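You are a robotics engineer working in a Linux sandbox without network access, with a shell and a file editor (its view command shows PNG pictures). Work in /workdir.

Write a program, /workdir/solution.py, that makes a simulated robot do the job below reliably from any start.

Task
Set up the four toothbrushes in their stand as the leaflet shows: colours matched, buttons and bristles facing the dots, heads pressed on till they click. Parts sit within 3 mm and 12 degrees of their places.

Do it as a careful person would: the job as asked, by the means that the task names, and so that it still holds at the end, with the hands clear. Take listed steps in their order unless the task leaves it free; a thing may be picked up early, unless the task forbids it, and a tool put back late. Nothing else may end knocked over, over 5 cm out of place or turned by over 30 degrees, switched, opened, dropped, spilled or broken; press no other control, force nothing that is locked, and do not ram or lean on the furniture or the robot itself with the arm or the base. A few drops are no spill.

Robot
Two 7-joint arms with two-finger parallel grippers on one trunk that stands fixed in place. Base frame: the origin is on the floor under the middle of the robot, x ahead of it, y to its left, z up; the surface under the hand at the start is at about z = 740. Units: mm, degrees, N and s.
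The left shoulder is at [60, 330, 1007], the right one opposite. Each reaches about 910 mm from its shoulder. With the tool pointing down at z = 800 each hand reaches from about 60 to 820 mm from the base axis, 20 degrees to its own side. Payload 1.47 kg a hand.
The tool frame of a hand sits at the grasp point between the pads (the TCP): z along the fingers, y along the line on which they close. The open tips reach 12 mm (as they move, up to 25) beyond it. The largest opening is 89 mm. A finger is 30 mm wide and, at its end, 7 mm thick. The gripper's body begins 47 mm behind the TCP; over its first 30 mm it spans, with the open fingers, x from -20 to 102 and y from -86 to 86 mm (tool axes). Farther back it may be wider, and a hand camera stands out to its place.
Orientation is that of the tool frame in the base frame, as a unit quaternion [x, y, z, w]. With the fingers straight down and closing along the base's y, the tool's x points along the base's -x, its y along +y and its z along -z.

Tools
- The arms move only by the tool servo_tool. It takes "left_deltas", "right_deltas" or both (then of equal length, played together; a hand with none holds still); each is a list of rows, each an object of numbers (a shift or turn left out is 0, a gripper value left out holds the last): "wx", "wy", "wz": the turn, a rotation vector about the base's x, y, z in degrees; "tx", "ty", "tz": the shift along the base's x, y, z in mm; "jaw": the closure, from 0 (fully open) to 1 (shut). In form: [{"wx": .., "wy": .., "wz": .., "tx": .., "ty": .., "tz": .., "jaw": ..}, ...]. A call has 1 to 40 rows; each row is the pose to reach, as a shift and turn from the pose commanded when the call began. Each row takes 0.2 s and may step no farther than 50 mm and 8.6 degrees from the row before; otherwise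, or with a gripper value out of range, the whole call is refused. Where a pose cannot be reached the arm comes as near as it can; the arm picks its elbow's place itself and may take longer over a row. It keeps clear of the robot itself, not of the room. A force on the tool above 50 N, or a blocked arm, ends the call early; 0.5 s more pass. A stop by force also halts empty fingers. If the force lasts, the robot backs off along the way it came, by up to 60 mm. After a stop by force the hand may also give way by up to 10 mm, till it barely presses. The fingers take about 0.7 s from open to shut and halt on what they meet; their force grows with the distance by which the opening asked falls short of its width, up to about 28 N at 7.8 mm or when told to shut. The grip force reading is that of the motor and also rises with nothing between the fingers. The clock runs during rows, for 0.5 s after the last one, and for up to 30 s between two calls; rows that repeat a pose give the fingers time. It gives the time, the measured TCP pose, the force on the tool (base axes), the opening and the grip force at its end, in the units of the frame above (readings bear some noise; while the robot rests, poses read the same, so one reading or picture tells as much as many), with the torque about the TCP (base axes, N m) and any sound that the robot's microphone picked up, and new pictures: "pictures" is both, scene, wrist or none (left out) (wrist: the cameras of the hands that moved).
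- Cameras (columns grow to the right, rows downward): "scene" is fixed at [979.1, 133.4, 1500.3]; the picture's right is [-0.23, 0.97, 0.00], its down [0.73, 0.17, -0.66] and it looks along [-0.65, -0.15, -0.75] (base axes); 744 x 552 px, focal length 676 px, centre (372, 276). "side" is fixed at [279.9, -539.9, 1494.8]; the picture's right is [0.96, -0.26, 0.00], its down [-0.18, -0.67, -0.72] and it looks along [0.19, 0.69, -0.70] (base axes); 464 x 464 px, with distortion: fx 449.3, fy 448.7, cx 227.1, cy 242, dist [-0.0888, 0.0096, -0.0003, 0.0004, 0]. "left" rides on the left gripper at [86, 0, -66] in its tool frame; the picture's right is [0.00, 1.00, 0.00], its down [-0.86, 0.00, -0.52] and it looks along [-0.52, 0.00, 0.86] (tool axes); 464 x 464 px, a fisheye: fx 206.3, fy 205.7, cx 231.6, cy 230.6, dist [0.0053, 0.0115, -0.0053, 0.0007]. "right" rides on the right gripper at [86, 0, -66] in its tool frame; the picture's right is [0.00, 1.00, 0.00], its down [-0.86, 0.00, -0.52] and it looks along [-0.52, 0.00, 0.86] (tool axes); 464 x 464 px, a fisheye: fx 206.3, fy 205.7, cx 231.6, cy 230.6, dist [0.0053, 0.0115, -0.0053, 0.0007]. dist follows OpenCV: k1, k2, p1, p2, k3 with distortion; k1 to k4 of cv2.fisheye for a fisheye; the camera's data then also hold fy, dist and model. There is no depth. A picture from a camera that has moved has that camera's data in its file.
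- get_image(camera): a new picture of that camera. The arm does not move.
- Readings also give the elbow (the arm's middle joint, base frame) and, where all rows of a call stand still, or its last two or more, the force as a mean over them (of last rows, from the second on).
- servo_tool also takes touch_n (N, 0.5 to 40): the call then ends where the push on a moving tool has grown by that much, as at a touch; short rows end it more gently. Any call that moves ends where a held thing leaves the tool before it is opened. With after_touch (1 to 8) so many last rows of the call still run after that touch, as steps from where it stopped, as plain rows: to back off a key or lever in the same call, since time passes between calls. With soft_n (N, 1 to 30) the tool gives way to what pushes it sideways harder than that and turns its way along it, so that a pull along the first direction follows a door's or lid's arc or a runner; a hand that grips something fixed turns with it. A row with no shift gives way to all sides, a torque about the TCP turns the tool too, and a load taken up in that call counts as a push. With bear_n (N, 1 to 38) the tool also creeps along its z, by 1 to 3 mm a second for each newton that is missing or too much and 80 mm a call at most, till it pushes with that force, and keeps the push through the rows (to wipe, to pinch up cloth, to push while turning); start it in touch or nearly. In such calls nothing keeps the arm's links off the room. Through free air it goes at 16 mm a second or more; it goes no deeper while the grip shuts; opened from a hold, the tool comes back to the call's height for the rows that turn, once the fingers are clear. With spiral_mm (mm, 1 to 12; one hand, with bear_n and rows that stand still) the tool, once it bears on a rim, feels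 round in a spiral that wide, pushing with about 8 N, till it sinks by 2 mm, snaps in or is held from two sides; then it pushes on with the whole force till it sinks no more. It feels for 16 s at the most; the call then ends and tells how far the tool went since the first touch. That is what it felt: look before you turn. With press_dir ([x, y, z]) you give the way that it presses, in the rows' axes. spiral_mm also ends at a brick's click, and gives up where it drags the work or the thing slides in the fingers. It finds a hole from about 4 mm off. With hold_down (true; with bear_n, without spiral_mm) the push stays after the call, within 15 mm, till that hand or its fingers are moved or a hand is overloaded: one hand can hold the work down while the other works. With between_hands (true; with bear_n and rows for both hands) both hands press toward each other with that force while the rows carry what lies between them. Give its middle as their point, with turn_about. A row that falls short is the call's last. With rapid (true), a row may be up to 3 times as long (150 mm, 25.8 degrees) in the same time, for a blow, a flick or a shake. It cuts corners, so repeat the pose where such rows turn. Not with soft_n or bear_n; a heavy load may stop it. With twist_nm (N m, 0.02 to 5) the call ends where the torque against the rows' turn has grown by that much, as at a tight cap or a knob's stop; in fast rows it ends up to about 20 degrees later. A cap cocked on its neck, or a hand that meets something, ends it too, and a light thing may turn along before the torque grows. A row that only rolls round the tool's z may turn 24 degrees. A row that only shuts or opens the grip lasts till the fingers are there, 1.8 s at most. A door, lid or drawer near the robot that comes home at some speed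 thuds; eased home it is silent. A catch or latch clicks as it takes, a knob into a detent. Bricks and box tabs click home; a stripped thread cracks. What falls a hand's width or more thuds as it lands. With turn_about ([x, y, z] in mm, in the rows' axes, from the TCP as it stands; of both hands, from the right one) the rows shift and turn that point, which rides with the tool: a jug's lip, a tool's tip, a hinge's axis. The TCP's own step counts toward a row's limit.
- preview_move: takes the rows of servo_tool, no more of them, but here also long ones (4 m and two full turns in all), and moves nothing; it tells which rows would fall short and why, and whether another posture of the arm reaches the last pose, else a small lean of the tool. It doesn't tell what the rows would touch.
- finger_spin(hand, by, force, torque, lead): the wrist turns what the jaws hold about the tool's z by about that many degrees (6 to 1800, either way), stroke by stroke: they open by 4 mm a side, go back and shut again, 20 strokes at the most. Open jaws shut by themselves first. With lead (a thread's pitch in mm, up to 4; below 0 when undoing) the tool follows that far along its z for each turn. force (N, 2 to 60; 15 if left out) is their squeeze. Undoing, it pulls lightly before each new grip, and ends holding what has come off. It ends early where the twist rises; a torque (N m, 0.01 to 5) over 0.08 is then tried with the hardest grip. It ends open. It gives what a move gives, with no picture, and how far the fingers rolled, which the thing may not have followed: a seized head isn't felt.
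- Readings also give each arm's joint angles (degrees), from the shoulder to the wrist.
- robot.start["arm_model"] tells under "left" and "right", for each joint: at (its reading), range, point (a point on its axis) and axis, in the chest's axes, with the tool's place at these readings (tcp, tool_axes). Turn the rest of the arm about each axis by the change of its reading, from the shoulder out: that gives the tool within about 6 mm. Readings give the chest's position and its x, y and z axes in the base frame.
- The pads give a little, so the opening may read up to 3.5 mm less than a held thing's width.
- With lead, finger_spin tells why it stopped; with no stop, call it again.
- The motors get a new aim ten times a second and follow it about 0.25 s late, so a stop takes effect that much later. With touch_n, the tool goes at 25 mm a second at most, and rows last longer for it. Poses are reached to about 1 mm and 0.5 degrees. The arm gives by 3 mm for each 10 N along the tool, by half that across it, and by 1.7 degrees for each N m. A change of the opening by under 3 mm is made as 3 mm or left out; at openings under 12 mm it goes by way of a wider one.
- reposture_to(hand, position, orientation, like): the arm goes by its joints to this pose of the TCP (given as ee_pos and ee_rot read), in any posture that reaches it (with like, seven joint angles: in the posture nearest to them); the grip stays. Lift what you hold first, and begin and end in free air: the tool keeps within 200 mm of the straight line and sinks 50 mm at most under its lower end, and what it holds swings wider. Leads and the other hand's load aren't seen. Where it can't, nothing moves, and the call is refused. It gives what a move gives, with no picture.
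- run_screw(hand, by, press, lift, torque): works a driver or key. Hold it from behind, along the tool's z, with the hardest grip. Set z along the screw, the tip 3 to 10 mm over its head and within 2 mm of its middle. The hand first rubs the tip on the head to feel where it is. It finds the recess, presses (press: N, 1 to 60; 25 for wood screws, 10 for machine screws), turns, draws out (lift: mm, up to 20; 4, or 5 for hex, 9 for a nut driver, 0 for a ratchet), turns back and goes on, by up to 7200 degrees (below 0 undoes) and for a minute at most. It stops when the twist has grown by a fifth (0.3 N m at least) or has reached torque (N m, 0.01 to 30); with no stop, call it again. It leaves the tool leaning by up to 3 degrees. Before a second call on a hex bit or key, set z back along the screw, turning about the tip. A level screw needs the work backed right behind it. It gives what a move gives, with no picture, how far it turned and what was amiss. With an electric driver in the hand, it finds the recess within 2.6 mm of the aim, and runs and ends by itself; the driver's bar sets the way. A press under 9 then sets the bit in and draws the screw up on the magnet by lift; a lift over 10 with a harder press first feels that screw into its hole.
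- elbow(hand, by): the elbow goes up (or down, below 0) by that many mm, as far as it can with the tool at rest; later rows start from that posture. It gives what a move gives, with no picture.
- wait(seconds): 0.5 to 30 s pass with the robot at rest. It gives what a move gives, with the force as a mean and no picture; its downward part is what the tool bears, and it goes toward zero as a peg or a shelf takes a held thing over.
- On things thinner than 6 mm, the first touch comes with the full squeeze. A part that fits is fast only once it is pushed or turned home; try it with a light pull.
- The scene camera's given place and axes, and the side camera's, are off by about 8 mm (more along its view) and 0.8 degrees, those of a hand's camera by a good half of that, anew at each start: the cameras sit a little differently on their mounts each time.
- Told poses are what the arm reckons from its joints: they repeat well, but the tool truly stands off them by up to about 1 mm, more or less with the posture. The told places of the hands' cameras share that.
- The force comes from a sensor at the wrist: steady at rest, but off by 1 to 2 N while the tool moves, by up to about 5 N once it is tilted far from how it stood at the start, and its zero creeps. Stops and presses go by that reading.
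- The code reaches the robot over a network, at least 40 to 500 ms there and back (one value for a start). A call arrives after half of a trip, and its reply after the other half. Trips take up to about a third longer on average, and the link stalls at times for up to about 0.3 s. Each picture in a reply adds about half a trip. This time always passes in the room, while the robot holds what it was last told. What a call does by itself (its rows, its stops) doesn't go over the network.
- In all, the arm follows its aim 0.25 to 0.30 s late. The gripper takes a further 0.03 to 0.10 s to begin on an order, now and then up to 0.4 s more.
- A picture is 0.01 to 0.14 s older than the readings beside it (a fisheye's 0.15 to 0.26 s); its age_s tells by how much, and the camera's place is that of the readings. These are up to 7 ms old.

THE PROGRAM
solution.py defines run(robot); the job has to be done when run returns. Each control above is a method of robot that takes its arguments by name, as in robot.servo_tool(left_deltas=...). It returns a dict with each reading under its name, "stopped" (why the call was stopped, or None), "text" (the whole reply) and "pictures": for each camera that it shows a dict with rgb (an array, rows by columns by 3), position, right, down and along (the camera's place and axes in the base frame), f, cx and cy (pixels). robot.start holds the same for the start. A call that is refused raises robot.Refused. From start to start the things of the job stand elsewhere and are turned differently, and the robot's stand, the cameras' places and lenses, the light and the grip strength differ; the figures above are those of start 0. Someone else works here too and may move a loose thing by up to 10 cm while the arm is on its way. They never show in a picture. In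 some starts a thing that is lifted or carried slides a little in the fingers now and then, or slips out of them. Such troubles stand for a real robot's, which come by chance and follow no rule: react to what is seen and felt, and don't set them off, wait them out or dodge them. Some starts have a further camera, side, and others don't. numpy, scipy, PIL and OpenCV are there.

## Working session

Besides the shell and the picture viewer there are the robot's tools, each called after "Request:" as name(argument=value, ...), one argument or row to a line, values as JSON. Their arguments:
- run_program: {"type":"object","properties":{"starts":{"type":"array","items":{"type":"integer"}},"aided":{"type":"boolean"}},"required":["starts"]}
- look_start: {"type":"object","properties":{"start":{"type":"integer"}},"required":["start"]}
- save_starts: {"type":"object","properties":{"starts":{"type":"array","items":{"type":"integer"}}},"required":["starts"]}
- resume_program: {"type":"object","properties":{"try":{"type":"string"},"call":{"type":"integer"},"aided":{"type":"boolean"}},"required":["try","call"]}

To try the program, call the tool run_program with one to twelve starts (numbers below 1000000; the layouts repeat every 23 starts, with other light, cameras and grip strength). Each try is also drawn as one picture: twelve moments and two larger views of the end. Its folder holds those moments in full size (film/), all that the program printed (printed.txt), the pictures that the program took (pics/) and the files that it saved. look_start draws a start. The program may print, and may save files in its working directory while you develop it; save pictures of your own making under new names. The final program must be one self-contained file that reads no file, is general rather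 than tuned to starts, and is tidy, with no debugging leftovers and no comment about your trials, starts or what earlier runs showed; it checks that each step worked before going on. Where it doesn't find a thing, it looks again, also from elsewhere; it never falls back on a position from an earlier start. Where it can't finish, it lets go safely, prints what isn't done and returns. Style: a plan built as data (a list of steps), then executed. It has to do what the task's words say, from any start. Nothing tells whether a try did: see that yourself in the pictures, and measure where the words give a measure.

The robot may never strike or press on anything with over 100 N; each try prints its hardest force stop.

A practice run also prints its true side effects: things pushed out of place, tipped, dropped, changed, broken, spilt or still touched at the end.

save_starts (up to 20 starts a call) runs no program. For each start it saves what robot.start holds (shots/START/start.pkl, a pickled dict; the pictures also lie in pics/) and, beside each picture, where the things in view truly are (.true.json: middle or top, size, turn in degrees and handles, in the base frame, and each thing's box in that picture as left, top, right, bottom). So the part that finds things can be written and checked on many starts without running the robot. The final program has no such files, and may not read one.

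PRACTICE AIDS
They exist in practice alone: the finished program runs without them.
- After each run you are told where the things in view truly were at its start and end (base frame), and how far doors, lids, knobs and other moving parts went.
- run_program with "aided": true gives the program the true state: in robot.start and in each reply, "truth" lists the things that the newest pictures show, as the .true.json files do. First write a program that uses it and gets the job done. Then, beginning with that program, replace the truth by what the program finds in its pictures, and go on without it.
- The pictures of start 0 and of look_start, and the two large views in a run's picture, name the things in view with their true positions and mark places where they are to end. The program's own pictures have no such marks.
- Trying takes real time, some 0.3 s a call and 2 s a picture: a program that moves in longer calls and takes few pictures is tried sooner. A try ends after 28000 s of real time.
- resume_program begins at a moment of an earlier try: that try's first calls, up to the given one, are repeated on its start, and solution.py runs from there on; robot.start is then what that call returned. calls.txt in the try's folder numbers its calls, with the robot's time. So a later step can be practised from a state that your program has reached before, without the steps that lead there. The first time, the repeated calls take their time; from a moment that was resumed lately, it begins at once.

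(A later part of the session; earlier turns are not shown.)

```bash
cd /workdir && grep -v identify runs/010_start19/out.txt | cut -c1-175 | sed 's/(right hand): the force on the tool changed by as much as/TOUCH/;s/(left hand): the force on the tool changed by as much as a*/TOUCH/' | awk '/== take teal/{f=1} f' | head -120
```

```text
== take teal head slot 3
207 r t462 travel/take [558.8 -112.5 867.2 -0.2 -0.1 -125.6] F[0.7 -0.1 -0.1] g35.5   
      measure HEAD [560.4 -111.7 753.3] yaw175 lean0.0 d[-0.2 -0.3 0.0][0.0 0.0 1.0] m0.89 s0.81 true new brush head [558 -113] yaw-179 tilt0 z[752 827]
208 r t464 take/run [559.8 -112.0 859.1 -0.1 0.2 -124.8] F[0.6 -0.3 -0.1] g35.5   
209 r t468 take/run [560.1 -112.0 787.3 -0.1 0.1 -124.8] F[0.9 0.0 0.3] g35.5   
      measure HEAD [560.4 -111.8 753.7] yaw173 lean0.0 d[-0.0 0.1 0.4][0.0 0.0 -2.0] m0.37 s0.82 true new brush head [558 -113] yaw-179 tilt0 z[752 827]
210 r t470 take/run [560.1 -112.1 787.2 -0.1 0.1 -124.8] F[1.1 -0.4 0.3] g13.6   
211 r t472 take [559.2 -111.3 817.9 -0.1 0.1 -124.8] F[0.7 -0.1 0.1] g13.6   held [559.4 -110.9 784.4]
212 r t475 travel/line_up [691.1 -198.7 959.8 -0.2 0.0 -117.3] F[0.5 0.0 0.4] g13.6   held [691.3 -198.4 926.3]
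      measure_grip HEAD [691.6 -198.6 926.0] yaw179 lean0.6 d[-0.2 -0.4 -0.3][-0.2 -0.8 -2.1] m0.21 s0.67 true new brush head [690 -200] yaw-172 tilt2 z[924 1000]
      measure_handle RINGED_HANDLE [692.9 -198.4 762.4] yaw177 lean0.3 d[-0.6 0.3 0.2][-0.2 0.2 -0.9] m0.73 s0.86 true yellow toothbr [692 -200] yaw179 tilt0 z[762 894]
213 r t477 line_up/give [690.9 -198.4 938.4 -0.7 0.5 -115.7] F[0.5 -0.2 -0.1] g13.6   held [691.2 -198.6 904.6]
      measure_grip HEAD [691.1 -198.9 904.3] yaw176 lean0.5 d[-0.4 -0.2 -0.2][0.6 -0.4 -4.4] m0.05 s0.79 true new brush head [690 -200] yaw-170 tilt3 z[903 979]
      measure_handle RINGED_HANDLE [693.0 -198.8 762.3] yaw175 lean0.5 d[0.3 0.2 -0.1][0.1 0.2 -2.2] m0.77 s0.88 true yellow toothbr [692 -200] yaw179 tilt0 z[762 894]
   seat [691.8 -198.7 874.3] cost 2.1 tilt 0 spin 240
214 r t479 home_in/feel_in [691.9 -197.9 933.6 -1.5 0.2 -111.3] F[0.5 -0.1 0.1] g13.6   held [692.3 -198.8 899.5]
215 r t480 home_in/feel_in [691.4 -197.9 931.2 -1.5 0.2 -111.3] F[0.6 -0.5 0.1] g13.6   held [691.8 -198.8 897.1]
216 r t482 home_in/feel_in [691.3 -197.8 922.2 -1.5 0.2 -111.3] F[0.7 -0.5 0.2] g13.6 TOUCH   held [691.7 -198.7 888.1]
217 r t483 press/give [692.3 -198.0 921.6 -1.5 -0.0 -111.3] F[0.7 -0.5 4.7] g13.6   held [692.8 -198.8 887.5]
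218 r t485 press/give [691.1 -198.0 917.6 -1.5 -0.0 -111.3] F[1.1 -0.3 3.9] g13.6   held [691.6 -198.8 883.5]
219 r t486 press/give [692.1 -197.6 916.0 -1.5 -0.3 -111.3] F[1.1 -0.7 6.5] g13.6   held [692.8 -198.4 881.9]
220 r t488 press/give [691.9 -197.6 915.0 -1.4 -0.6 -111.3] F[1.1 -0.5 9.7] g13.6   held [692.7 -198.4 880.9]
221 r t489 press/give [691.3 -197.8 914.0 -1.4 -0.8 -111.3] F[1.2 -0.5 12.8] g13.6   held [692.3 -198.6 879.9]
222 r t491 press/give [691.3 -197.8 910.2 -1.4 -0.8 -111.3] F[1.5 -0.6 13.1] g13.6  snap held [692.3 -198.6 876.1]
223 r t492 press/give [692.3 -198.0 910.1 -1.4 -0.1 -111.3] F[2.3 0.1 -1.4] g13.6   held [692.9 -198.8 876.0]
224 r t494 let_go/give [691.5 -197.4 910.6 -1.2 0.3 -111.3] F[0.7 -0.3 -0.2] g29.6   
225 r t496 let_go/give [691.6 -197.6 991.1 -1.2 0.3 -111.3] F[0.3 0.0 -0.4] g29.6   
      measure_seated HEAD [691.8 -198.3 876.0] yaw-175 lean0.8 d[0.5 -0.4 -0.0][-0.3 -1.2 4.6] m0.86 s0.68 true new brush head [690 -200] yaw-166 tilt1 z[875 950]
== take teal head slot 2
226 r t502 travel/take [560.9 -180.5 867.6 7.4 3.4 -66.2] F[0.7 -0.4 0.0] g34.3   
      measure HEAD [560.9 -177.1 753.6] yaw-147 lean0.0 d[-0.0 -0.1 0.1][0.0 0.0 9.5] m0.84 s0.80 true new brush head [559 -179] yaw-144 tilt0 z[752 827]
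227 r t504 take/run [562.1 -181.0 858.8 7.6 2.7 -72.0] F[0.4 0.0 0.1] g34.3   
228 r t508 take/run [562.1 -180.5 787.5 7.7 2.6 -71.8] F[0.7 -0.2 0.2] g34.3   
      measure HEAD [560.8 -177.4 752.3] yaw-144 lean0.0 d[0.3 0.2 -1.2][0.0 0.0 2.5] m0.93 s0.85 true new brush head [559 -179] yaw-144 tilt0 z[752 827]
229 r t510 take [562.3 -180.8 786.5 7.7 2.6 -71.8] F[0.7 -0.3 0.0] g34.3   
230 r t512 take/run [562.5 -180.7 786.8 7.7 2.6 -71.8] F[0.8 -0.1 -0.1] g13.9   
231 r t513 take [562.4 -180.2 816.8 7.7 2.6 -71.8] F[0.5 -0.1 -0.1] g13.9   held [561.2 -176.7 782.3]
232 r t516 travel/line_up [691.0 -150.2 960.2 8.2 -1.9 -106.0] F[0.7 0.0 -0.3] g13.9   held [691.8 -146.5 925.8]
      measure_grip HEAD [691.7 -147.2 926.0] yaw175 lean2.6 d[-1.2 -0.3 0.2][1.2 -1.9 -6.2] m0.73 s0.85 true new brush head [691 -148] yaw-179 tilt3 z[925 1001]
      measure_handle RINGED_HANDLE [691.2 -148.5 761.8] yaw175 lean0.9 d[0.1 0.2 0.0][0.3 0.4 0.1] m0.73 s0.85 true green toothbru [691 -148] yaw-175 tilt0 z[762 894]
233 r t519 line_up/give [690.8 -148.2 938.5 6.1 -2.1 -100.0] F[0.6 0.1 -0.1] g13.9   held [691.8 -146.5 904.2]
      measure_grip HEAD [691.4 -146.2 904.1] yaw177 lean1.3 d[0.1 0.3 -0.1][1.0 -0.6 -3.6] m0.82 s0.86 true new brush head [690 -146] yaw-173 tilt2 z[904 979]
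      measure_handle RINGED_HANDLE [691.2 -149.8 762.1] yaw177 lean1.6 d[-0.2 0.0 0.3][0.6 -0.0 1.3] m0.76 s0.88 true green toothbru [691 -148] yaw-175 tilt0 z[762 894]
   seat [691.7 -146.2 874.1] cost 2.2 tilt 8 spin 255
234 r t520 home_in/feel_in [689.9 -147.8 933.8 5.5 -2.7 -96.5] F[0.7 -0.2 -0.2] g13.9   held [690.9 -146.1 899.4]
235 r t522 home_in/feel_in [691.1 -148.2 931.1 5.5 -2.7 -96.5] F[0.3 -0.1 -0.3] g13.9   held [692.1 -146.5 896.7]
236 r t524 home_in/feel_in [691.3 -147.7 921.9 5.5 -2.7 -96.5] F[1.0 0.0 -0.9] g13.9 TOUCH   held [692.3 -146.0 887.5]
237 r t525 press/give [691.8 -147.9 921.8 5.5 -2.9 -96.5] F[0.4 0.0 3.4] g13.9   held [693.0 -146.2 887.4]
238 r t526 press/give [692.2 -147.7 921.1 5.6 -3.2 -96.5] F[-0.1 -0.8 7.0] g13.9   held [693.5 -145.9 886.7]
239 r t528 press/give [690.9 -148.0 915.6 5.6 -3.0 -96.5] F[0.6 -0.5 5.6] g13.9   held [692.1 -146.2 881.2]
240 r t530 press/give [691.4 -147.6 914.8 5.7 -3.4 -96.6] F[0.1 -0.5 8.8] g13.9   held [692.9 -145.8 880.4]
241 r t531 press/give [691.9 -147.6 913.7 5.7 -3.5 -96.6] F[-0.9 -1.1 13.2] g13.9   held [693.4 -145.7 879.3]
242 r t532 press/give [691.7 -147.6 913.2 5.8 -3.7 -96.6] F[-0.4 -0.8 16.5] g13.9   held [693.4 -145.7 878.8]
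243 r t534 press/give [692.0 -147.4 912.7 5.9 -3.9 -96.6] F[-0.7 -1.1 20.1] g13.9   held [693.8 -145.4 878.3]
244 r t536 press/give [690.5 -148.0 907.9 5.9 -3.7 -96.6] F[-1.1 -1.0 19.5] g13.6  snap held [692.1 -146.0 873.5]
245 r t537 press/give [690.1 -147.8 908.4 5.5 -2.7 -96.5] F[0.7 0.0 -0.9] g13.6   held [691.1 -146.1 874.0]
246 r t539 let_go/give [690.4 -147.8 909.0 5.5 -2.7 -96.5] F[0.6 0.0 0.0] g29.6   
247 r t541 let_go/give [690.4 -148.4 989.3 5.5 -2.7 -96.5] F[0.6 0.0 -0.4] g29.6   
      measure_seated HEAD [691.5 -147.5 873.6] yaw-175 lean0.5 d[-0.5 1.1 -0.4][0.7 -0.3 4.0] m0.86 s0.75 true new brush head [689 -148] yaw-170 tilt1 z[874 949]
== take teal head slot 1
248 r t546 travel/take [561.9 -310.8 867.6 7.9 -0.7 -94.9] F[0.6 0.3 0.0] g34.9   
      measure HEAD [563.0 -307.5 753.1] yaw-169 lean0.0 d[-0.1 -0.2 -0.0][0.0 0.0 1.5] m0.84 s0.82 true new brush head [560 -309] yaw-164 tilt0 z[752 827]
249 r t548 take/run [562.3 -311.3 859.6 7.9 -0.5 -93.7] F[0.5 -0.1 -0.1] g34.9   
250 r t552 take/run [562.4 -311.5 787.7 7.9 -0.5 -93.7] F[0.7 0.1 -0.2] g34.9   
      measure HEAD [563.1 -307.6 753.0] yaw-169 lean0.0 d[-0.1 0.2 -0.1][0.0 0.0 -0.4] m0.88 s0.76 true new brush head [560 -309] yaw-164 tilt0 z[752 827]
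251 r t554 take [562.9 -310.4 786.7 7.9 -0.5 -93.7] F[0.7 0.1 0.1] g34.9   
252 r t556 take/run [562.9 -310.4 786.8 7.9 -0.5 -93.7] F[0.7 0.0 0.3] g13.9   
253 r t557 take [562.8 -311.2 817.4 7.9 -0.5 -93.6] F[1.0 0.3 0.0] g13.9   held [563.0 -308.4 783.6]
254 r t562 travel/line_up [690.0 -97.2 961.5 7.7 -1.5 -103.4] F[0.9 0.0 -0.1] g13.9   held [690.4 -94.4 927.7]
      measure_grip HEAD [690.2 -94.2 927.7] yaw175 lean2.6 d[-0.1 -0.2 -0.0][2.0 -1.3 -6.6] m0.88 s0.87 true new brush head [690 -96] yaw-174 tilt3 z[926 1002]
      measure_handle RINGED_HANDLE [692.8 -93.4 762.4] yaw179 lean0.9 d[0.2 -0.4 -0.2][-0.1 -0.1 -0.9] m0.82 s0.82 true pink toothbrus [691 -96] yaw-178 tilt0 z[762 894]
255 r t564 line_up/give [689.9 -96.0 938.8 6.0 -2.8 -96.8] F[0.6 0.0 -0.2] g13.9   held [691.1 -94.0 904.9]
      measure_grip HEAD [691.3 -94.2 904.7] yaw179 lean0.5 d[-0.2 -0.2 -0.2][-0.1 -0.6 -1.7] m0.82 s0.85 true new brush head [689 -95] yaw-168 tilt2 z[904 979]
      measure_handle RINGED_HANDLE [692.0 -93.7 761.8] yaw179 lean0.5 d[0.1 0.1 -0.6][0.1 -0.3 -0.6] m0.87 s0.85 true pink toothbrus [691 -96] yaw-178 tilt0 z[762 894]
   seat [690.9 -94.3 873.8] cost 3.2 tilt 8 spin 255
256 r t565 home_in/feel_in [689.6 -95.7 933.5 5.6 -2.2 -95.2] F[0.7 0.3 -0.5] g13.9   held [690.7 -94.1 899.4]
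257 r t566 home_in/feel_in [689.5 -96.1 931.3 5.6 -2.2 -95.2] F[0.3 0.2 0.1] g13.9   held [690.6 -94.5 897.2]
258 r t568 home_in/feel_in [690.6 -96.5 922.3 5.5 -2.1 -95.3] F[0.5 -0.1 -0.3] g13.9 TOUCH   held [691.7 -95.0 888.2]
259 r t570 press/give [690.4 -96.3 922.5 5.6 -2.4 -95.2] F[0.5 0.2 4.4] g13.9   held [691.6 -94.7 888.4]
260 r t571 press/give [691.2 -96.0 921.7 5.6 -2.6 -95.2] F[0.0 -0.2 7.2] g13.9   held [692.5 -94.4 887.6]
261 r t573 press/give [690.4 -96.6 915.8 5.7 -2.5 -95.2] F[0.5 0.4 5.5] g13.9   held [691.7 -94.9 881.7]
262 r t574 press/give [691.0 -96.6 915.5 5.9 -2.7 -95.1] F[0.0 0.4 9.4] g13.9   held [692.4 -94.8 881.4]
263 r t576 press/give [691.4 -96.4 914.9 6.0 -2.9 -95.1] F[-0.4 0.4 13.1] g13.9   held [692.9 -94.6 880.8]
264 r t577 press/give [691.0 -96.6 914.2 6.0 -3.2 -95.2] F[-0.7 0.2 16.5] g13.9   held [692.7 -94.8 880.2]
265 r t579 press/give [690.8 -96.5 913.5 6.1 -3.4 -95.2] F[-1.0 -0.3 20.5] g13.9   held [692.6 -94.6 879.5]
266 r t580 press/give [689.8 -96.6 907.5 6.0 -3.0 -95.1] F[-0.4 -0.4 18.3] g13.6  snap held [691.4 -94.8 873.4]
267 r t582 press/give [688.9 -96.5 908.3 5.6 -2.2 -95.1] F[0.5 0.0 -0.5] g13.6   held [690.0 -94.9 874.2]
268 r t584 let_go/give [689.2 -96.5 908.8 5.6 -2.2 -95.1] F[0.5 0.0 0.1] g29.6   
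269 r t586 let_go/give [689.1 -96.7 988.6 5.6 -2.2 -95.1] F[0.3 -0.2 -0.1] g29.6   
      measure_seated HEAD [690.5 -95.3 874.0] yaw-171 lean0.6 d[-0.8 0.3 -0.2][0.2 -0.4 7.9] m0.87 s0.78 true new brush head [689 -96] yaw-167 tilt1 z[874 949]
== take teal head slot 0
270 r t591 travel/take [555.8 -236.0 866.8 -13.1 -8.8 -55.9] F[0.7 -0.4 -0.2] g34.9   
      measure HEAD [561.6 -241.9 753.0] yaw155 lean0.0 d[-0.5 0.3 0.1][0.0 0.0 0.4] m0.87 s0.77 true new brush head [559 -242] yaw156 tilt0 z[752 827]
271 r t593 take/run [557.1 -236.9 859.1 -13.1 -8.8 -55.4] F[0.8 -0.2 -0.2] g34.9   
272 r t597 take/run [557.3 -235.8 786.5 -13.1 -8.8 -55.4] F[0.4 -0.2 -0.1] g34.9   
      measure HEAD [562.0 -242.4 752.3] yaw156 lean0.0 d[-0.6 0.3 -0.7][0.0 0.0 1.8] m0.55 s0.85 true new brush head [559 -242] yaw156 tilt0 z[752 827]
273 r t598 take [556.9 -236.7 785.7 -13.1 -8.8 -55.4] F[0.4 0.0 -0.2] g34.9   
274 r t600 take/run [557.1 -236.3 785.8 -12.9 -9.1 -55.4] F[1.8 1.4 0.0] g13.3   
275 r t601 take [557.3 -237.1 816.7 -13.1 -8.8 -55.4] F[0.6 -0.1 0.3] g13.3   held [561.7 -243.6 783.2]
276 r t606 travel/line_up [682.2 -38.4 958.8 -8.0 -13.6 -31.3] F[0.9 -0.4 -0.2] g13.3   held [689.0 -42.4 925.3]
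      measure_grip HEAD [689.6 -42.3 925.7] yaw-179 lean0.8 d[-0.6 -0.2 0.3][-0.5 -0.4 0.6] m0.31 s0.88 true new brush head [687 -43] yaw-178 tilt0 z[924 1000]
      measure_handle RINGED_HANDLE [689.5 -41.9 761.3] yaw-178 lean1.1 d[-1.5 0.3 0.3][-0.7 -0.6 6.7] m0.88 s0.90 true blue toothbrus [690 -44] yaw-177 tilt0 z[762 894]
277 r t608 line_up/give [684.0 -39.3 936.7 -8.9 -13.6 -31.7] F[0.8 0.2 -0.4] g13.3   held [691.3 -43.7 903.7]
      measure_grip HEAD [691.5 -43.6 903.8] yaw-178 lean0.7 d[0.0 -0.1 0.1][-0.2 0.7 1.2] m0.11 s0.89 true new brush head [688 -44] yaw-179 tilt1 z[903 978]
      measure_handle RINGED_HANDLE [688.5 -40.7 761.3] yaw-176 lean2.0 d[-0.2 0.1 -0.1][-0.7 -0.6 2.3] m0.88 s0.91 true blue toothbrus [690 -44] yaw-177 tilt0 z[762 894]
   seat [692.0 -43.8 873.2] cost 3.5 tilt 16 spin 330
278 r t610 home_in/feel_in [684.9 -39.1 931.5 -9.0 -12.5 -32.3] F[1.0 -0.1 -0.4] g13.3   held [691.7 -43.5 898.4]
279 r t611 home_in/feel_in [684.9 -38.8 929.3 -9.0 -12.6 -32.3] F[0.7 0.0 -0.3] g13.3   held [691.8 -43.2 896.3]
280 r t613 home_in/feel_in [685.1 -39.1 921.9 -9.0 -12.5 -32.3] F[0.7 -0.2 -0.2] g13.3 TOUCH   held [691.9 -43.5 888.8]
281 r t614 press/give [685.2 -39.1 922.0 -9.0 -12.8 -32.3] F[0.3 0.4 4.2] g13.3   held [692.2 -43.5 889.0]
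282 r t616 press/give [685.7 -38.6 921.1 -8.8 -13.0 -32.2] F[-0.2 0.2 7.3] g13.3   held [692.9 -42.9 888.1]
283 r t617 press/give [684.7 -38.9 915.1 -8.9 -13.0 -32.2] F[0.6 0.3 4.5] g13.3   held [691.8 -43.2 882.1]
284 r t619 press/give [685.2 -39.0 914.6 -8.7 -13.2 -32.2] F[0.4 0.3 8.1] g13.3   held [692.4 -43.2 881.6]
285 r t620 press/give [686.1 -39.0 914.4 -8.6 -13.3 -32.4] F[-0.8 0.2 12.3] g13.3   held [693.4 -43.2 881.4]
286 r t622 press/give [685.7 -39.1 913.5 -8.5 -13.8 -32.3] F[-0.3 0.2 15.3] g13.3   held [693.3 -43.2 880.6]
287 r t623 press/give [685.3 -38.4 912.8 -8.5 -14.0 -32.4] F[-0.4 0.1 19.7] g13.3   held [693.1 -42.5 879.9]
288 r t625 press/give [685.4 -39.1 912.0 -8.5 -14.3 -32.4] F[-0.4 0.2 22.8] g13.3   held [693.3 -43.2 879.1]
289 r t626 press/give [684.5 -39.3 905.8 -8.4 -14.3 -32.8] F[0.2 0.4 21.0] g13.3  snap held [692.4 -43.3 872.9]
290 r t629 press/give [684.5 -39.4 907.3 -8.9 -12.7 -32.7] F[1.0 0.2 -1.2] g13.3   held [691.5 -43.7 874.3]
291 r t631 let_go/give [684.6 -39.4 906.9 -8.9 -12.7 -32.7] F[0.8 0.1 -0.2] g29.2   
```

```bash
cd /workdir && cat > dev/o.sh <<'EOF'
#!/bin/bash
# usage: o.sh run from to  (call numbers)
grep -v identify /workdir/runs/$1/out.txt | sed -E 's/\((right|left) hand\): the force on the tool changed by as much as ?a?/TOUCH/; s/ +/ /g; s/true (yellow|green|pink|blue) toothb[a-z]*/true \1/; s/new brush head/head/; s/toothbrush sta/stand/; s/ marker r[a-z]*//' | awk -v a=$2 -v b=$3 '/^[0-9]/{n=$1} n>=a && n<=b' | cut -c1-170
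EOF
chmod +x dev/o.sh; dev/o.sh 010_start0 15 400 | grep -v -E 'home_in|feel_in' | grep -v '^[0-9].*take' | head -150
```

```text
 measure HANDLE [415.5 162.9 752.0] yaw-151 lean0.0 d[0.0 0.1 -0.1][0.0 0.0 -3.8] m0.96 s0.91 true blue [417 162] yaw-158 tilt0 z[752 884]
19 r t96 travel/line_up [534.3 110.7 932.9 0.0 -0.1 -178.9] F[0.1 0.2 -0.6] g25.2 held [534.4 110.7 820.7]
 measure_grip HANDLE [532.2 111.2 820.4] yaw178 lean0.8 d[-0.8 -0.0 -0.3][0.2 1.0 0.1] m0.95 s0.87 true blue [535 110] yaw171 tilt1 z[820 953]
 measure_stand STAND_TOP [524.7 32.7 789.1] yaw177 lean0.0 d[0.0 0.1 0.5][0.0 0.0 0.0] m0.95 s0.95 true stand [525 32] yaw177 tilt0 z[752 788]
20 r t98 line_up/give [534.9 110.4 911.3 -0.5 -0.8 -178.9] F[0.1 0.3 -0.7] g25.2 held [533.9 109.9 798.8]
 measure_grip HANDLE [533.0 110.3 798.6] yaw177 lean0.5 d[-0.3 0.0 -0.2][0.0 0.5 -0.5] m0.94 s0.86 true blue [536 109] yaw171 tilt1 z[799 932]
 measure_stand STAND_TOP [524.7 32.7 789.1] yaw177 lean0.0 d[-0.0 0.0 0.0][0.0 0.0 -0.0] m0.96 s0.96 true stand [525 32] yaw177 tilt0 z[752 788]
 seat [534.5 110.3 763.1] cost 0.9 tilt 0 spin 180
36 r t117 let_go/give [533.6 110.6 874.5 -0.2 -1.1 -178.9] F[0.1 0.2 0.1] g37.4 
37 r t119 let_go/give [533.3 110.8 936.5 -0.2 -1.1 -178.9] F[0.1 0.0 0.0] g37.4 
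 measure_seated SEATED_HANDLE [532.5 110.2 761.3] yaw173 lean0.9 d[-1.0 0.6 -0.6][-0.1 -0.6 -3.9] m0.89 s0.80 true blue [535 109] yaw170 tilt0 z[762 894]
== take pink handle slot 1
38 r t123 travel/use [400.2 -430.8 1059.8 0.2 -0.1 -70.0] F[0.2 0.1 -0.3] g37.4 
 measure HANDLE [575.3 238.2 752.8] yaw147 lean0.0 d[-0.1 0.5 0.0][0.0 0.0 1.5] m0.86 s0.84 true pink [576 240] yaw147 tilt0 z[752 884]
 measure HANDLE [575.4 238.7 751.5] yaw148 lean0.0 d[0.2 -0.4 -1.3][0.0 0.0 1.1] m0.90 s0.88 true pink [576 240] yaw147 tilt0 z[752 884]
45 l t139 travel/line_up [531.8 59.5 934.3 -0.2 -0.1 85.4] F[-0.1 0.3 -0.8] g20.7 held [531.7 59.1 821.4]
 measure_grip HANDLE [531.9 60.6 821.4] yaw177 lean0.6 d[-0.5 0.0 -0.0][-0.1 0.6 0.0] m0.89 s0.93 true blue [535 109] yaw170 tilt0 z[762 894]
 measure_stand STAND_TOP [525.6 31.2 788.0] yaw177 lean0.0 d[-0.9 1.5 -1.1][0.0 0.0 -0.1] m0.93 s0.97 true stand [525 32] yaw177 tilt0 z[752 788]
46 l t141 line_up/give [532.0 57.2 910.8 -0.7 -0.3 85.4] F[-0.4 0.3 -0.6] g20.7 held [532.3 57.5 797.9]
 measure_grip HANDLE [532.4 57.0 797.8] yaw176 lean0.2 d[-0.1 0.0 -0.1][-0.0 -0.2 -0.4] m0.87 s0.92 true blue [535 109] yaw170 tilt0 z[762 894]
 measure_stand STAND_TOP [525.5 31.2 787.2] yaw177 lean0.0 d[0.0 -0.0 -0.7][0.0 0.0 0.0] m0.94 s0.97 true stand [525 32] yaw177 tilt0 z[752 788]
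 seat [532.8 56.9 761.2] cost 0.0 tilt 0 spin 90
50 l t147 let_go/give [532.5 57.0 874.0 -0.6 -0.2 85.9] F[-0.3 0.5 -0.3] g32.9 
51 l t149 let_go/give [532.6 57.1 936.1 -0.6 -0.2 85.8] F[-0.4 0.8 -0.6] g32.9 
 measure_seated SEATED_HANDLE [532.7 56.3 760.5] yaw177 lean0.3 d[-0.0 0.5 -0.5][0.3 0.1 0.4] m0.89 s0.86 true pink [532 57] yaw176 tilt0 z[762 894]
== take green handle slot 2
 measure HANDLE [508.0 187.1 752.2] yaw2 lean0.0 d[0.2 -0.6 -0.3][0.0 0.0 2.9] m0.81 s0.83 true green [508 188] yaw177 tilt0 z[752 884]
 measure HANDLE [508.3 188.1 751.8] yaw2 lean0.0 d[-0.0 -0.0 -0.4][0.0 0.0 -0.5] m0.85 s0.81 true green [508 188] yaw177 tilt0 z[752 884]
 measure HANDLE [508.3 187.5 750.8] yaw3 lean0.0 d[-0.1 -0.7 -1.0][0.0 0.0 0.7] m0.89 s0.86 true green [508 188] yaw177 tilt0 z[752 884]
60 l t174 travel/line_up [521.5 74.0 1039.8 0.0 -0.0 155.8] F[-0.6 0.1 -0.5] g20.7 held [521.8 74.3 927.7]
61 l t178 travel/line_up [530.7 5.7 931.4 -0.3 0.2 86.4] F[-0.3 0.1 -0.7] g20.7 held [530.7 4.9 819.3]
 measure_grip HANDLE [531.7 8.1 819.5] yaw176 lean1.4 d[-0.7 0.0 0.2][0.3 1.6 -1.2] m0.86 s0.93 true pink [532 57] yaw176 tilt0 z[762 894]
 measure_stand STAND_TOP [525.5 31.3 787.2] yaw177 lean0.0 d[0.1 -0.1 -0.0][0.0 0.0 -0.0] m0.94 s0.96 true stand [525 32] yaw177 tilt0 z[752 788]
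62 l t180 line_up/give [530.2 5.5 909.8 -1.8 0.5 87.5] F[-0.3 0.5 -0.7] g20.7 held [530.2 5.2 797.8]
 measure_grip HANDLE [530.4 7.5 798.0] yaw176 lean1.3 d[-0.1 -0.1 0.2][-0.0 1.5 -0.9] m0.86 s0.93 true pink [532 57] yaw176 tilt0 z[762 894]
 measure_stand STAND_TOP [525.5 31.3 787.3] yaw177 lean0.0 d[0.0 0.0 0.1][0.0 0.0 0.1] m0.96 s0.96 true stand [525 32] yaw177 tilt0 z[752 788]
 seat [530.2 5.0 761.3] cost 0.0 tilt 0 spin 90
98 l t217 press/give [529.6 9.8 879.5 -3.6 0.5 88.0] F[0.5 -0.6 -0.9] g20.7 held [529.5 8.5 767.7]
99 l t218 press/give [529.1 9.5 876.1 -3.3 0.3 88.0] F[1.6 0.3 -0.6] g20.7 held [529.4 8.7 764.3]
100 l t219 press/give [529.7 9.2 873.3 -3.4 0.5 88.0] F[0.2 0.4 1.8] g20.7 held [529.6 8.3 761.5]
101 l t220 press/give [529.5 8.5 873.2 -3.4 0.5 88.0] F[-0.2 0.9 6.3] g20.7 held [529.4 7.6 761.4]
102 l t221 press/give [529.5 8.6 873.2 -3.4 0.5 88.0] F[0.9 0.0 -1.3] g20.7 held [529.4 7.7 761.4]
103 l t222 let_go/give [529.6 8.6 874.2 -3.4 0.5 88.0] F[-0.3 0.4 -0.1] g32.9 
104 l t224 let_go/give [529.2 8.8 936.7 -3.4 0.5 88.0] F[-0.2 0.3 -0.1] g32.9 
 measure_seated SEATED_HANDLE [529.9 6.7 760.4] yaw175 lean0.4 d[-0.8 1.6 -1.0][-0.7 -0.2 -2.0] m0.81 s0.83 true green [530 6] yaw-8 tilt0 z[762 894]
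== take yellow handle slot 3
 measure HANDLE [446.7 245.2 752.2] yaw-133 lean0.0 d[-0.3 0.1 0.1][0.0 0.0 1.1] m0.73 s0.89 true yellow [446 246] yaw-133 tilt0 z[752 884]
 measure HANDLE [446.6 245.6 751.6] yaw-131 lean0.0 d[-0.2 -0.3 -0.6][0.0 0.0 2.3] m0.79 s0.91 true yellow [446 246] yaw-133 tilt0 z[752 884]
110 l t241 travel/line_up [527.8 -47.1 933.3 -0.1 0.2 85.4] F[-0.4 0.6 -0.5] g20.7 held [527.3 -46.9 820.1]
 measure_grip HANDLE [527.3 -44.8 820.2] yaw178 lean1.2 d[-0.2 0.1 0.0][-0.1 1.2 0.4] m0.84 s0.89 true green [530 6] yaw-8 tilt0 z[762 894]
 measure_stand STAND_TOP [525.6 30.8 787.7] yaw177 lean0.0 d[-0.2 0.4 0.5][0.0 0.0 0.0] m0.93 s0.94 true stand [525 32] yaw177 tilt0 z[752 788]
111 l t243 line_up/give [527.6 -47.4 911.7 -1.2 -0.0 84.6] F[-0.2 0.7 -0.7] g20.7 held [527.7 -47.3 798.5]
 measure_grip HANDLE [528.0 -44.9 798.7] yaw177 lean1.4 d[-0.2 -0.0 0.1][0.1 1.4 0.0] m0.85 s0.92 true green [530 6] yaw-8 tilt0 z[762 894]
 measure_stand STAND_TOP [525.5 30.6 788.5] yaw177 lean0.0 d[0.1 0.2 0.8][0.0 0.0 0.0] m0.95 s0.95 true stand [525 32] yaw177 tilt0 z[752 788]
 seat [527.7 -47.6 762.5] cost 0.0 tilt 0 spin 90
127 l t261 let_go/give [528.1 -44.9 874.9 -2.3 0.3 84.6] F[0.0 0.4 0.0] g32.9 
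128 l t263 let_go/give [528.6 -44.8 937.0 -2.3 0.3 84.6] F[-0.4 0.4 -0.5] g32.9 
 measure_seated SEATED_HANDLE [528.0 -46.1 761.0] yaw175 lean0.4 d[0.2 1.7 -0.8][-0.1 0.2 -1.8] m0.73 s0.90 true yellow [527 -47] yaw174 tilt0 z[762 894]
== take blue ring slot 0
 measure RING [544.8 -190.3 760.9] yaw30 lean0.0 d[-0.1 -3.3 0.0][0.0 0.0 0.0] m0.92 s0.92 true blue [544 -189] yaw177 tilt0 z[760 768]
 measure RING [544.8 -190.4 761.0] yaw30 lean0.0 d[-0.0 -0.1 0.1][0.0 0.0 0.0] m0.92 s0.92 true blue [544 -189] yaw177 tilt0 z[760 768]
 measure RING [544.9 -190.7 760.7] yaw30 lean0.0 d[-0.1 -0.3 -0.2][0.0 0.0 0.0] m0.90 s0.94 true blue [544 -189] yaw177 tilt0 z[760 768]
134 l t280 travel/line_up [534.2 104.0 951.0 7.6 -2.8 -107.8] F[-0.2 0.7 -0.2] g18.1 held [535.6 107.7 924.6]
 measure_grip RING [535.6 107.8 924.6] yaw162 lean0.2 d[0.0 -0.0 -0.1][0.0 -0.0 0.0] m0.61 s0.85 true blue [535 107] yaw-50 tilt0 z[924 932]
 measure_handle SEATED_HANDLE [534.9 108.3 760.5] yaw173 lean0.4 d[-0.6 -0.3 -0.2][-0.0 0.5 -0.5] m0.78 s0.86 true blue [535 109] yaw170 tilt0 z[762 894]
135 l t281 line_up/give [534.3 104.1 929.7 7.6 -2.8 -107.8] F[-0.1 0.6 0.0] g18.1 held [535.7 107.8 903.3]
 measure_grip RING [535.7 107.7 903.3] yaw162 lean0.2 d[-0.2 -0.1 0.1][-0.0 -0.0 -0.0] m0.56 s0.86 true blue [535 107] yaw-50 tilt0 z[903 910]
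 measure_handle SEATED_HANDLE [535.5 108.3 760.2] yaw171 lean0.2 d[-0.0 0.1 -0.4][-0.1 0.3 -1.7] m0.81 s0.88 true blue [535 109] yaw170 tilt0 z[762 894]
 seat [535.6 107.8 864.2] cost 0.8 tilt 8 spin 270
143 l t291 press/give [535.4 104.9 893.1 7.6 -3.0 -107.8] F[-1.9 1.2 6.8] g18.1 held [536.9 108.4 866.7]
144 l t292 press/give [535.2 105.0 893.1 7.6 -2.8 -107.8] F[-0.4 0.8 0.1] g18.1 held [536.6 108.5 866.7]
145 l t293 let_go/give [535.2 105.1 893.1 7.6 -2.8 -107.8] F[-0.4 0.8 -0.5] g27.8 
146 l t295 let_go/give [535.3 105.5 951.3 7.6 -2.8 -107.8] F[-0.3 0.8 -0.6] g27.8 
== take pink ring slot 1
 measure RING [478.3 -187.2 760.9] yaw20 lean0.0 d[-2.1 -6.1 0.0][0.0 0.0 -0.0] m0.90 s0.88 true pink [479 -186] yaw177 tilt0 z[760 768]
 measure RING [478.6 -187.0 760.9] yaw20 lean0.0 d[0.3 0.1 0.0][0.0 0.0 -0.0] m0.87 s0.88 true pink [479 -186] yaw177 tilt0 z[760 768]
 measure RING [478.6 -186.9 760.8] yaw20 lean0.0 d[0.1 0.1 -0.1][0.0 0.0 -0.0] m0.89 s0.88 true pink [479 -186] yaw177 tilt0 z[760 768]
153 l t317 travel/line_up [532.5 56.1 951.4 0.3 0.2 177.5] F[0.0 0.4 0.3] g18.1 held [532.2 56.3 925.4]
 measure_grip RING [532.6 56.2 925.3] yaw177 lean0.1 d[0.3 -0.0 -0.1][0.0 0.0 0.0] m0.81 s0.80 true pink [531 57] yaw-26 tilt0 z[925 932]
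 measure_handle SEATED_HANDLE [535.3 56.4 761.6] yaw177 lean1.1 d[-0.7 -0.7 -0.1][-0.0 1.0 -0.3] m0.88 s0.79 true pink [532 57] yaw176 tilt0 z[762 894]
154 l t319 line_up/give [532.6 57.8 929.4 0.3 0.2 177.5] F[-0.3 0.7 0.0] g18.1 held [532.6 57.9 903.3]
 measure_grip RING [532.8 57.9 903.3] yaw177 lean0.1 d[0.2 -0.1 -0.0][-0.0 -0.0 0.0] m0.84 s0.85 true pink [531 58] yaw-26 tilt0 z[903 910]
 measure_handle SEATED_HANDLE [536.7 56.7 761.2] yaw177 lean2.1 d[0.5 -0.1 -0.5][-0.1 1.0 -0.5] m0.89 s0.84 true pink [532 57] yaw176 tilt0 z[762 894]
 seat [532.7 57.0 865.1] cost 0.0 tilt 0 spin 180
158 l t326 let_go/give [531.9 56.8 892.5 0.3 0.2 177.5] F[-0.2 0.3 0.3] g28.1 
159 l t327 let_go/give [532.5 56.6 950.6 0.3 0.2 177.5] F[-0.1 0.6 0.2] g28.1 
== take green ring slot 2
 measure RING [546.9 -131.1 761.0] yaw70 lean0.0 d[-2.7 -1.2 0.0][0.0 0.0 0.0] m0.89 s0.90 true green [547 -130] yaw177 tilt0 z[760 768]
 measure RING [546.6 -132.1 761.1] yaw70 lean0.0 d[-1.0 0.0 0.1][0.0 0.0 0.0] m0.82 s0.91 true green [547 -130] yaw177 tilt0 z[760 768]
 measure RING [546.5 -132.4 761.3] yaw70 lean0.0 d[-0.4 -0.1 0.2][0.0 0.0 0.0] m0.79 s0.85 true green [547 -130] yaw177 tilt0 z[760 768]
166 l t346 travel/line_up [529.7 5.3 951.4 0.1 -0.3 177.7] F[0.0 0.6 0.2] g17.0 held [529.6 5.4 925.6]
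 measure_grip RING [528.6 5.4 925.6] yaw178 lean0.5 d[-1.0 0.0 0.0][-0.0 0.0 0.0] m0.71 s0.83 true green [527 6] yaw-75 tilt1 z[925 933]
 measure_handle SEATED_HANDLE [531.1 5.2 761.2] yaw174 lean0.5 d[-0.1 0.2 -0.4][0.3 0.6 -0.7] m0.74 s0.80 true green [530 6] yaw-8 tilt0 z[762 894]
167 l t347 line_up/give [530.6 5.6 928.5 0.1 -0.3 177.7] F[0.1 0.5 0.1] g17.0 held [529.5 5.7 902.7]
 measure_grip RING [529.5 5.6 902.7] yaw178 lean0.5 d[-0.0 -0.1 -0.0][-0.0 -0.0 -0.0] m0.72 s0.87 true green [528 6] yaw-75 tilt1 z[902 910]
 measure_handle SEATED_HANDLE [531.7 4.9 760.4] yaw169 lean1.2 d[0.7 -0.3 -0.8][0.3 0.7 -4.8] m0.76 s0.84 true green [530 6] yaw-8 tilt0 z[762 894]
 seat [529.4 5.4 864.3] cost 0.0 tilt 0 spin 180
171 l t354 press/give [531.4 5.3 892.6 -0.1 -0.5 177.7] F[-0.2 1.1 5.7] g17.0 held [530.3 5.3 866.8]
172 l t354 press/give [530.9 5.3 892.6 0.1 -0.3 177.7] F[0.0 0.7 0.8] g17.0 held [529.8 5.4 866.8]
173 l t356 let_go/give [530.9 5.4 892.6 0.1 -0.3 177.7] F[-0.2 0.7 0.3] g26.3 
174 l t357 let_go/give [530.8 5.9 950.9 0.1 -0.3 177.7] F[-0.1 0.3 0.0] g26.3 
== take yellow ring slot 3
 measure RING [482.4 -127.9 761.1] yaw30 lean0.0 d[-1.7 -4.6 0.0][0.0 0.0 0.0] m0.92 s0.93 true yellow marker [482 -126] yaw177 tilt0 z[760 768]
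 measure RING [482.5 -127.8 761.0] yaw30 lean0.0 d[0.1 0.0 -0.0][0.0 0.0 0.0] m0.91 s0.93 true yellow marker [482 -126] yaw177 tilt0 z[760 768]
 measure RING [482.2 -128.0 760.9] yaw30 lean0.0 d[-0.3 -0.1 -0.1][0.0 0.0 0.0] m0.81 s0.93 true yellow marker [482 -126] yaw177 tilt0 z[760 768]
181 l t376 travel/line_up [527.4 -47.2 951.3 -0.1 0.5 -138.4] F[-0.2 0.6 0.3] g17.8 held [527.6 -46.8 925.2]
 measure_grip RING [527.7 -46.7 925.1] yaw177 lean0.2 d[0.1 0.0 -0.1][-0.0 -0.0 0.0] m0.72 s0.88 true yellow marker [527 -47] yaw-35 tilt0 z[925 932]
 measure_handle SEATED_HANDLE [529.0 -45.9 760.9] yaw173 lean0.9 d[-0.2 0.4 -0.0][-0.3 0.4 -2.2] m0.72 s0.84 true yellow [527 -47] yaw174 tilt0 z[762 894]
182 l t378 line_up/give [527.3 -47.2 929.0 -0.1 0.5 -138.4] F[0.0 0.3 0.1] g17.8 held [527.6 -46.8 902.8]
 measure_grip RING [527.6 -46.7 902.7] yaw177 lean0.2 d[0.0 0.0 -0.0][0.0 -0.0 0.0] m0.74 s0.87 true yellow marker [527 -47] yaw-35 tilt0 z[903 910]
 measure_handle SEATED_HANDLE [529.7 -45.4 761.0] yaw171 lean1.3 d[0.1 -0.2 0.0][-0.2 0.4 -2.3] m0.76 s0.87 true yellow [527 -47] yaw174 tilt0 z[762 894]
 seat [527.8 -47.1 865.0] cost 0.0 tilt 0 spin 225
186 l t384 let_go/give [528.3 -48.2 892.5 -0.1 0.5 -138.4] F[-0.2 0.7 0.1] g27.8 
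187 l t386 let_go/give [527.5 -47.7 950.8 -0.1 0.5 -138.4] F[0.3 0.2 0.1] g27.8 
== take teal head slot 0
 measure HEAD [391.2 -148.5 752.6] yaw-169 lean0.0 d[0.0 -0.1 0.1][0.0 0.0 6.1] m0.84 s0.80 true head [389 -147] yaw-168 tilt0 z[752 827]
 measure HEAD [391.4 -147.5 751.7] yaw-165 lean0.0 d[-0.5 -1.0 -0.9][0.0 0.0 3.2] m0.82 s0.74 true head [389 -147] yaw-168 tilt0 z[752 827]
194 l t407 travel/line_up [534.3 108.0 959.1 0.0 -0.3 69.6] F[0.4 0.7 -0.3] g13.7 held [534.5 108.3 924.3]
 measure_grip HEAD [534.5 108.8 924.5] yaw178 lean1.8 d[-0.6 0.3 0.2][-2.0 -0.1 0.1] m-0.09 s0.87 true head [533 109] yaw172 tilt3 z[925 1001]
 measure_handle RINGED_HANDLE [535.4 109.4 760.2] yaw169 lean0.3 d[0.0 -1.0 0.0][-0.0 -0.1 -1.9] m0.78 s0.83 true blue [535 109] yaw170 tilt0 z[762 894]
195 l t408 line_up/give [533.5 108.6 936.7 -0.3 -1.8 69.4] F[0.2 0.6 -0.2] g13.7 held [534.7 109.3 902.1]
 measure_grip HEAD [534.6 109.3 902.2] yaw177 lean0.7 d[-0.1 -0.1 0.2][-0.3 -0.6 -0.7] m-0.32 s0.82 true head [532 109] yaw172 tilt1 z[903 978]
 measure_handle RINGED_HANDLE [536.3 110.6 760.1] yaw167 lean0.7 d[-0.0 -0.6 -0.1][-0.4 0.3 -1.5] m0.82 s0.85 true blue [535 109] yaw170 tilt0 z[762 894]
 seat [535.8 109.2 872.1] cost 0.0 tilt 0 spin 75
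199 l t413 press/give [535.1 108.2 921.7 -0.2 -2.8 70.0] F[-0.3 0.4 4.9] g13.7 held [536.7 109.0 887.3]
200 l t414 press/give [536.0 107.3 920.8 -0.4 -3.1 70.0] F[-0.9 0.8 8.7] g13.7 held [537.7 108.0 886.4]
201 l t416 press/give [534.5 108.6 914.8 -0.3 -2.8 70.0] F[-0.3 0.3 6.1] g13.7 held [536.1 109.3 880.4]
202 l t417 press/give [535.3 108.0 914.5 -0.4 -3.1 70.0] F[-0.5 0.9 10.8] g13.7 held [537.0 108.7 880.1]
203 l t418 press/give [535.8 107.7 914.0 -0.5 -3.3 70.0] F[-1.7 1.0 15.9] g13.7 held [537.7 108.3 879.6]
204 l t419 press/give [535.8 107.7 913.6 -0.6 -3.5 70.0] F[-1.7 1.1 19.8] g13.7 held [537.8 108.2 879.2]
205 l t421 press/give [535.3 108.3 912.1 -0.5 -3.6 70.1] F[-2.3 1.3 24.5] g13.7 held [537.4 108.9 877.7]
206 l t422 press/give [534.3 108.7 907.6 -0.5 -3.4 70.0] F[-1.7 1.4 23.6] g13.3 held [536.3 109.3 873.2]
207 l t423 press/give [535.3 108.5 907.7 -0.5 -3.5 70.0] F[-3.4 1.8 28.9] g13.3 held [537.3 109.1 873.3]
208 l t424 press/give [535.6 107.9 906.7 -0.6 -3.6 70.0] F[-4.0 2.6 33.8] g13.3 held [537.7 108.5 872.3]
209 l t425 press/give [535.6 107.8 906.6 -0.6 -3.8 70.0] F[-4.5 3.1 39.0] g13.3 held [537.8 108.3 872.2]
210 l t427 press/give [534.7 108.6 908.2 -0.0 -2.5 70.0] F[0.0 0.7 -1.0] g13.3 held [536.1 109.5 873.7]
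211 l t428 let_go/give [535.1 108.4 908.7 -0.0 -2.5 70.0] F[0.2 0.4 -0.1] g29.2 
212 l t430 let_go/give [535.0 108.0 988.5 -0.0 -2.4 70.0] F[-0.2 0.6 -0.1] g29.2 
 measure_seated HEAD [536.7 110.0 874.6] yaw164 lean0.8 d[-0.5 -0.9 0.9][0.7 0.2 -13.6] m0.81 s0.76 true head [534 110] yaw160 tilt1 z[878 954]
!! recover <run_path>.Mishap: the teal head is not in its place
213 l t432 recover/run [535.0 107.9 988.6 -0.0 -2.5 70.0] F[-0.1 0.5 -0.1] g35.9 
214 l t433 recover [535.0 108.5 1048.4 -0.0 -2.5 70.0] F[0.1 0.4 -0.4] g35.9 
== take teal head slot 0
 measure HEAD [536.8 108.4 875.0] yaw155 lean0.8 d[0.1 -0.3 0.4][0.0 0.0 6.1] m0.85 s0.77 true head [534 110] yaw160 tilt1 z[878 954]
 measure HEAD [535.8 108.1 877.4] yaw159 lean0.8 d[0.8 0.7 2.3][0.0 -0.0 3.8] m0.82 s0.84 true head [534 110] yaw160 tilt1 z[878 954]
221 l t450 travel/line_up [535.3 110.0 958.3 0.0 -0.1 38.4] F[0.1 0.7 -0.8] g13.3 held [535.0 109.7 925.0]
 measure_grip HEAD [534.7 109.2 925.1] yaw177 lean0.2 d[0.5 0.2 0.2][0.0 -0.1 -0.5] m0.64 s0.85 true head [533 110] yaw179 tilt1 z[926 1001]
 measure_handle RINGED_HANDLE [537.1 114.0 760.4] yaw168 lean1.0 d[-0.7 -2.9 0.3][-0.3 -0.3 1.0] m0.14 s0.61 true pink [533 57] yaw176 tilt0 z[762 894]
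222 l t451 line_up/give [535.2 110.0 977.7 0.0 -0.1 38.4] F[0.1 0.9 -0.8] g13.3 held [534.6 109.2 944.5]
223 l t454 travel/look_at [465.0 23.5 989.7 0.0 -0.1 7.6] F[0.6 0.7 -0.7] g13.3 held [464.1 23.1 956.5]
```

```bash
cd /workdir && dev/o.sh 010_start1 178 205
```

```text
178 r t474 travel/line_up [622.1 -48.7 921.5 5.1 -14.1 -131.8] F[0.1 0.2 0.3] g13.3 held [631.9 -43.8 890.1]
179 r t479 travel/line_up [663.8 -35.7 957.3 -11.0 -12.4 -44.5] F[0.3 0.4 0.5] g13.3 held [669.0 -40.1 924.7]
 measure_grip HEAD [669.2 -40.2 924.9] yaw58 lean1.1 d[-0.1 -0.1 0.2][-0.1 -0.0 -0.8] m-0.02 s0.93 true head [669 -39] yaw58 tilt1 z[925 1001]
 measure_handle RINGED_HANDLE [669.1 -37.5 760.7] yaw65 lean0.1 d[0.3 0.3 -0.0][0.4 0.3 -2.4] m0.80 s0.80 true green [669 -38] yaw62 tilt0 z[762 894]
180 r t481 line_up/give [662.6 -35.3 935.1 -11.2 -12.5 -43.8] F[0.4 -0.2 0.3] g13.3 held [668.0 -39.8 902.7]
 measure_grip HEAD [667.8 -39.9 902.7] yaw59 lean0.9 d[0.2 0.2 -0.0][0.2 0.2 0.2] m-0.02 s0.91 true head [668 -38] yaw58 tilt1 z[903 979]
 measure_handle RINGED_HANDLE [669.4 -39.1 759.7] yaw61 lean0.5 d[-0.3 -0.6 -1.0][-0.2 0.6 -4.3] m0.84 s0.85 true green [669 -38] yaw62 tilt0 z[762 894]
 seat [669.7 -38.0 871.7] cost 4.0 tilt 16 spin 75
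181 r t483 home_in/feel_in [665.9 -33.5 929.3 -11.2 -12.5 -43.9] F[0.5 0.2 0.4] g13.3 held [671.0 -38.1 896.9]
182 r t484 home_in/feel_in [664.4 -33.6 926.5 -11.2 -12.5 -43.8] F[0.3 0.2 0.2] g13.3 held [669.5 -38.2 894.1]
183 r t486 home_in/feel_in [664.3 -32.8 919.2 -11.2 -12.5 -43.8] F[-0.2 0.3 -0.2] g13.3 TOUCH held [669.4 -37.4 886.8]
184 r t487 press/give [664.5 -32.5 919.2 -11.2 -12.7 -43.9] F[-0.5 -0.2 4.3] g13.3 held [669.8 -37.1 886.9]
185 r t489 press/give [665.2 -32.6 918.4 -11.1 -12.9 -43.9] F[-0.6 -0.3 8.8] g13.3 held [670.5 -37.2 886.1]
186 r t490 press/give [664.0 -32.6 912.7 -11.1 -12.9 -43.8] F[0.4 -0.3 6.8] g13.3 held [669.4 -37.2 880.4]
187 r t492 press/give [663.9 -32.8 912.0 -11.0 -12.9 -43.9] F[-0.1 -0.2 10.2] g13.3 held [669.3 -37.3 879.7]
188 r t493 press/give [664.1 -32.4 911.2 -11.1 -13.0 -43.9] F[-0.4 -1.1 16.0] g13.3 held [669.5 -36.9 878.9]
189 r t494 press/give [664.0 -32.5 910.6 -11.0 -13.2 -43.9] F[-1.6 -1.0 20.1] g13.3 held [669.5 -37.0 878.3]
190 r t496 press/give [664.7 -32.9 909.9 -11.0 -13.3 -43.9] F[-2.1 -1.0 23.4] g13.3 held [670.3 -37.4 877.6]
191 r t497 press/give [664.2 -33.3 904.2 -10.8 -13.2 -43.8] F[-1.0 -0.8 21.6] g13.3 snap held [669.7 -37.7 871.9]
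192 r t499 press/give [664.6 -33.3 904.7 -11.1 -12.4 -43.8] F[0.3 -0.1 -0.7] g13.3 held [669.7 -37.8 872.3]
193 r t500 let_go/give [664.7 -33.3 905.9 -11.1 -12.4 -43.8] F[0.2 0.1 0.1] g29.2 
194 r t502 let_go/give [665.2 -34.3 958.4 -11.1 -12.4 -43.9] F[0.4 0.0 0.9] g29.2 
 measure_seated HEAD [671.7 -39.0 873.1] yaw59 lean1.0 d[-0.2 -2.5 0.7][0.3 -0.4 -0.4] m0.92 s0.80 true head [670 -36] yaw56 tilt1 z[874 949]
== take teal head slot 3
195 r t506 travel/take [564.5 -1.2 838.0 5.5 6.0 -42.1] F[0.0 -0.1 0.5] g35.2 
!! recover <run_path>.Mishap: the right arm fell short
196 r t508 recover [564.5 -1.5 898.1 5.5 6.0 -42.1] F[0.4 0.2 0.1] g35.2 
== take teal head slot 3
197 r t510 travel/take [564.6 -1.7 838.1 5.5 6.0 -42.1] F[0.4 -0.2 0.5] g35.2 
!! recover <run_path>.Mishap: the right arm fell short
198 r t512 recover [564.9 -1.1 898.5 5.5 5.9 -42.1] F[0.4 -0.2 0.1] g35.2 
== take teal head slot 3
199 r t515 travel/take [564.7 -1.1 838.2 5.5 6.0 -42.1] F[0.3 -0.3 0.2] g35.2 
!! recover <run_path>.Mishap: the right arm fell short
200 r t516 recover [564.6 -1.9 898.0 5.5 6.0 -42.2] F[0.1 -0.1 0.0] g35.2 
== take teal head slot 3
201 r t519 travel/take [564.5 -1.6 838.2 5.5 6.0 -42.1] F[0.4 -0.1 0.3] g35.2 
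!! recover <run_path>.Mishap: the right arm fell short
202 r t521 recover [564.9 -1.2 898.3 5.5 6.0 -42.1] F[0.4 0.3 0.1] g35.2 
== take teal head slot 3
203 r t523 travel/take [564.8 -1.5 838.1 5.5 6.0 -42.1] F[0.2 -0.1 0.6] g35.2 
!! recover <run_path>.Mishap: the right arm fell short
204 r t525 recover [565.0 -1.4 898.7 5.5 6.0 -42.1] F[0.2 0.0 0.6] g35.2 
== take teal head slot 3
205 r t528 travel/take [564.8 -1.1 838.2 5.5 6.0 -42.1] F[0.4 -0.1 0.4] g35.2 
!! recover <run_path>.Mishap: the right arm fell short
```

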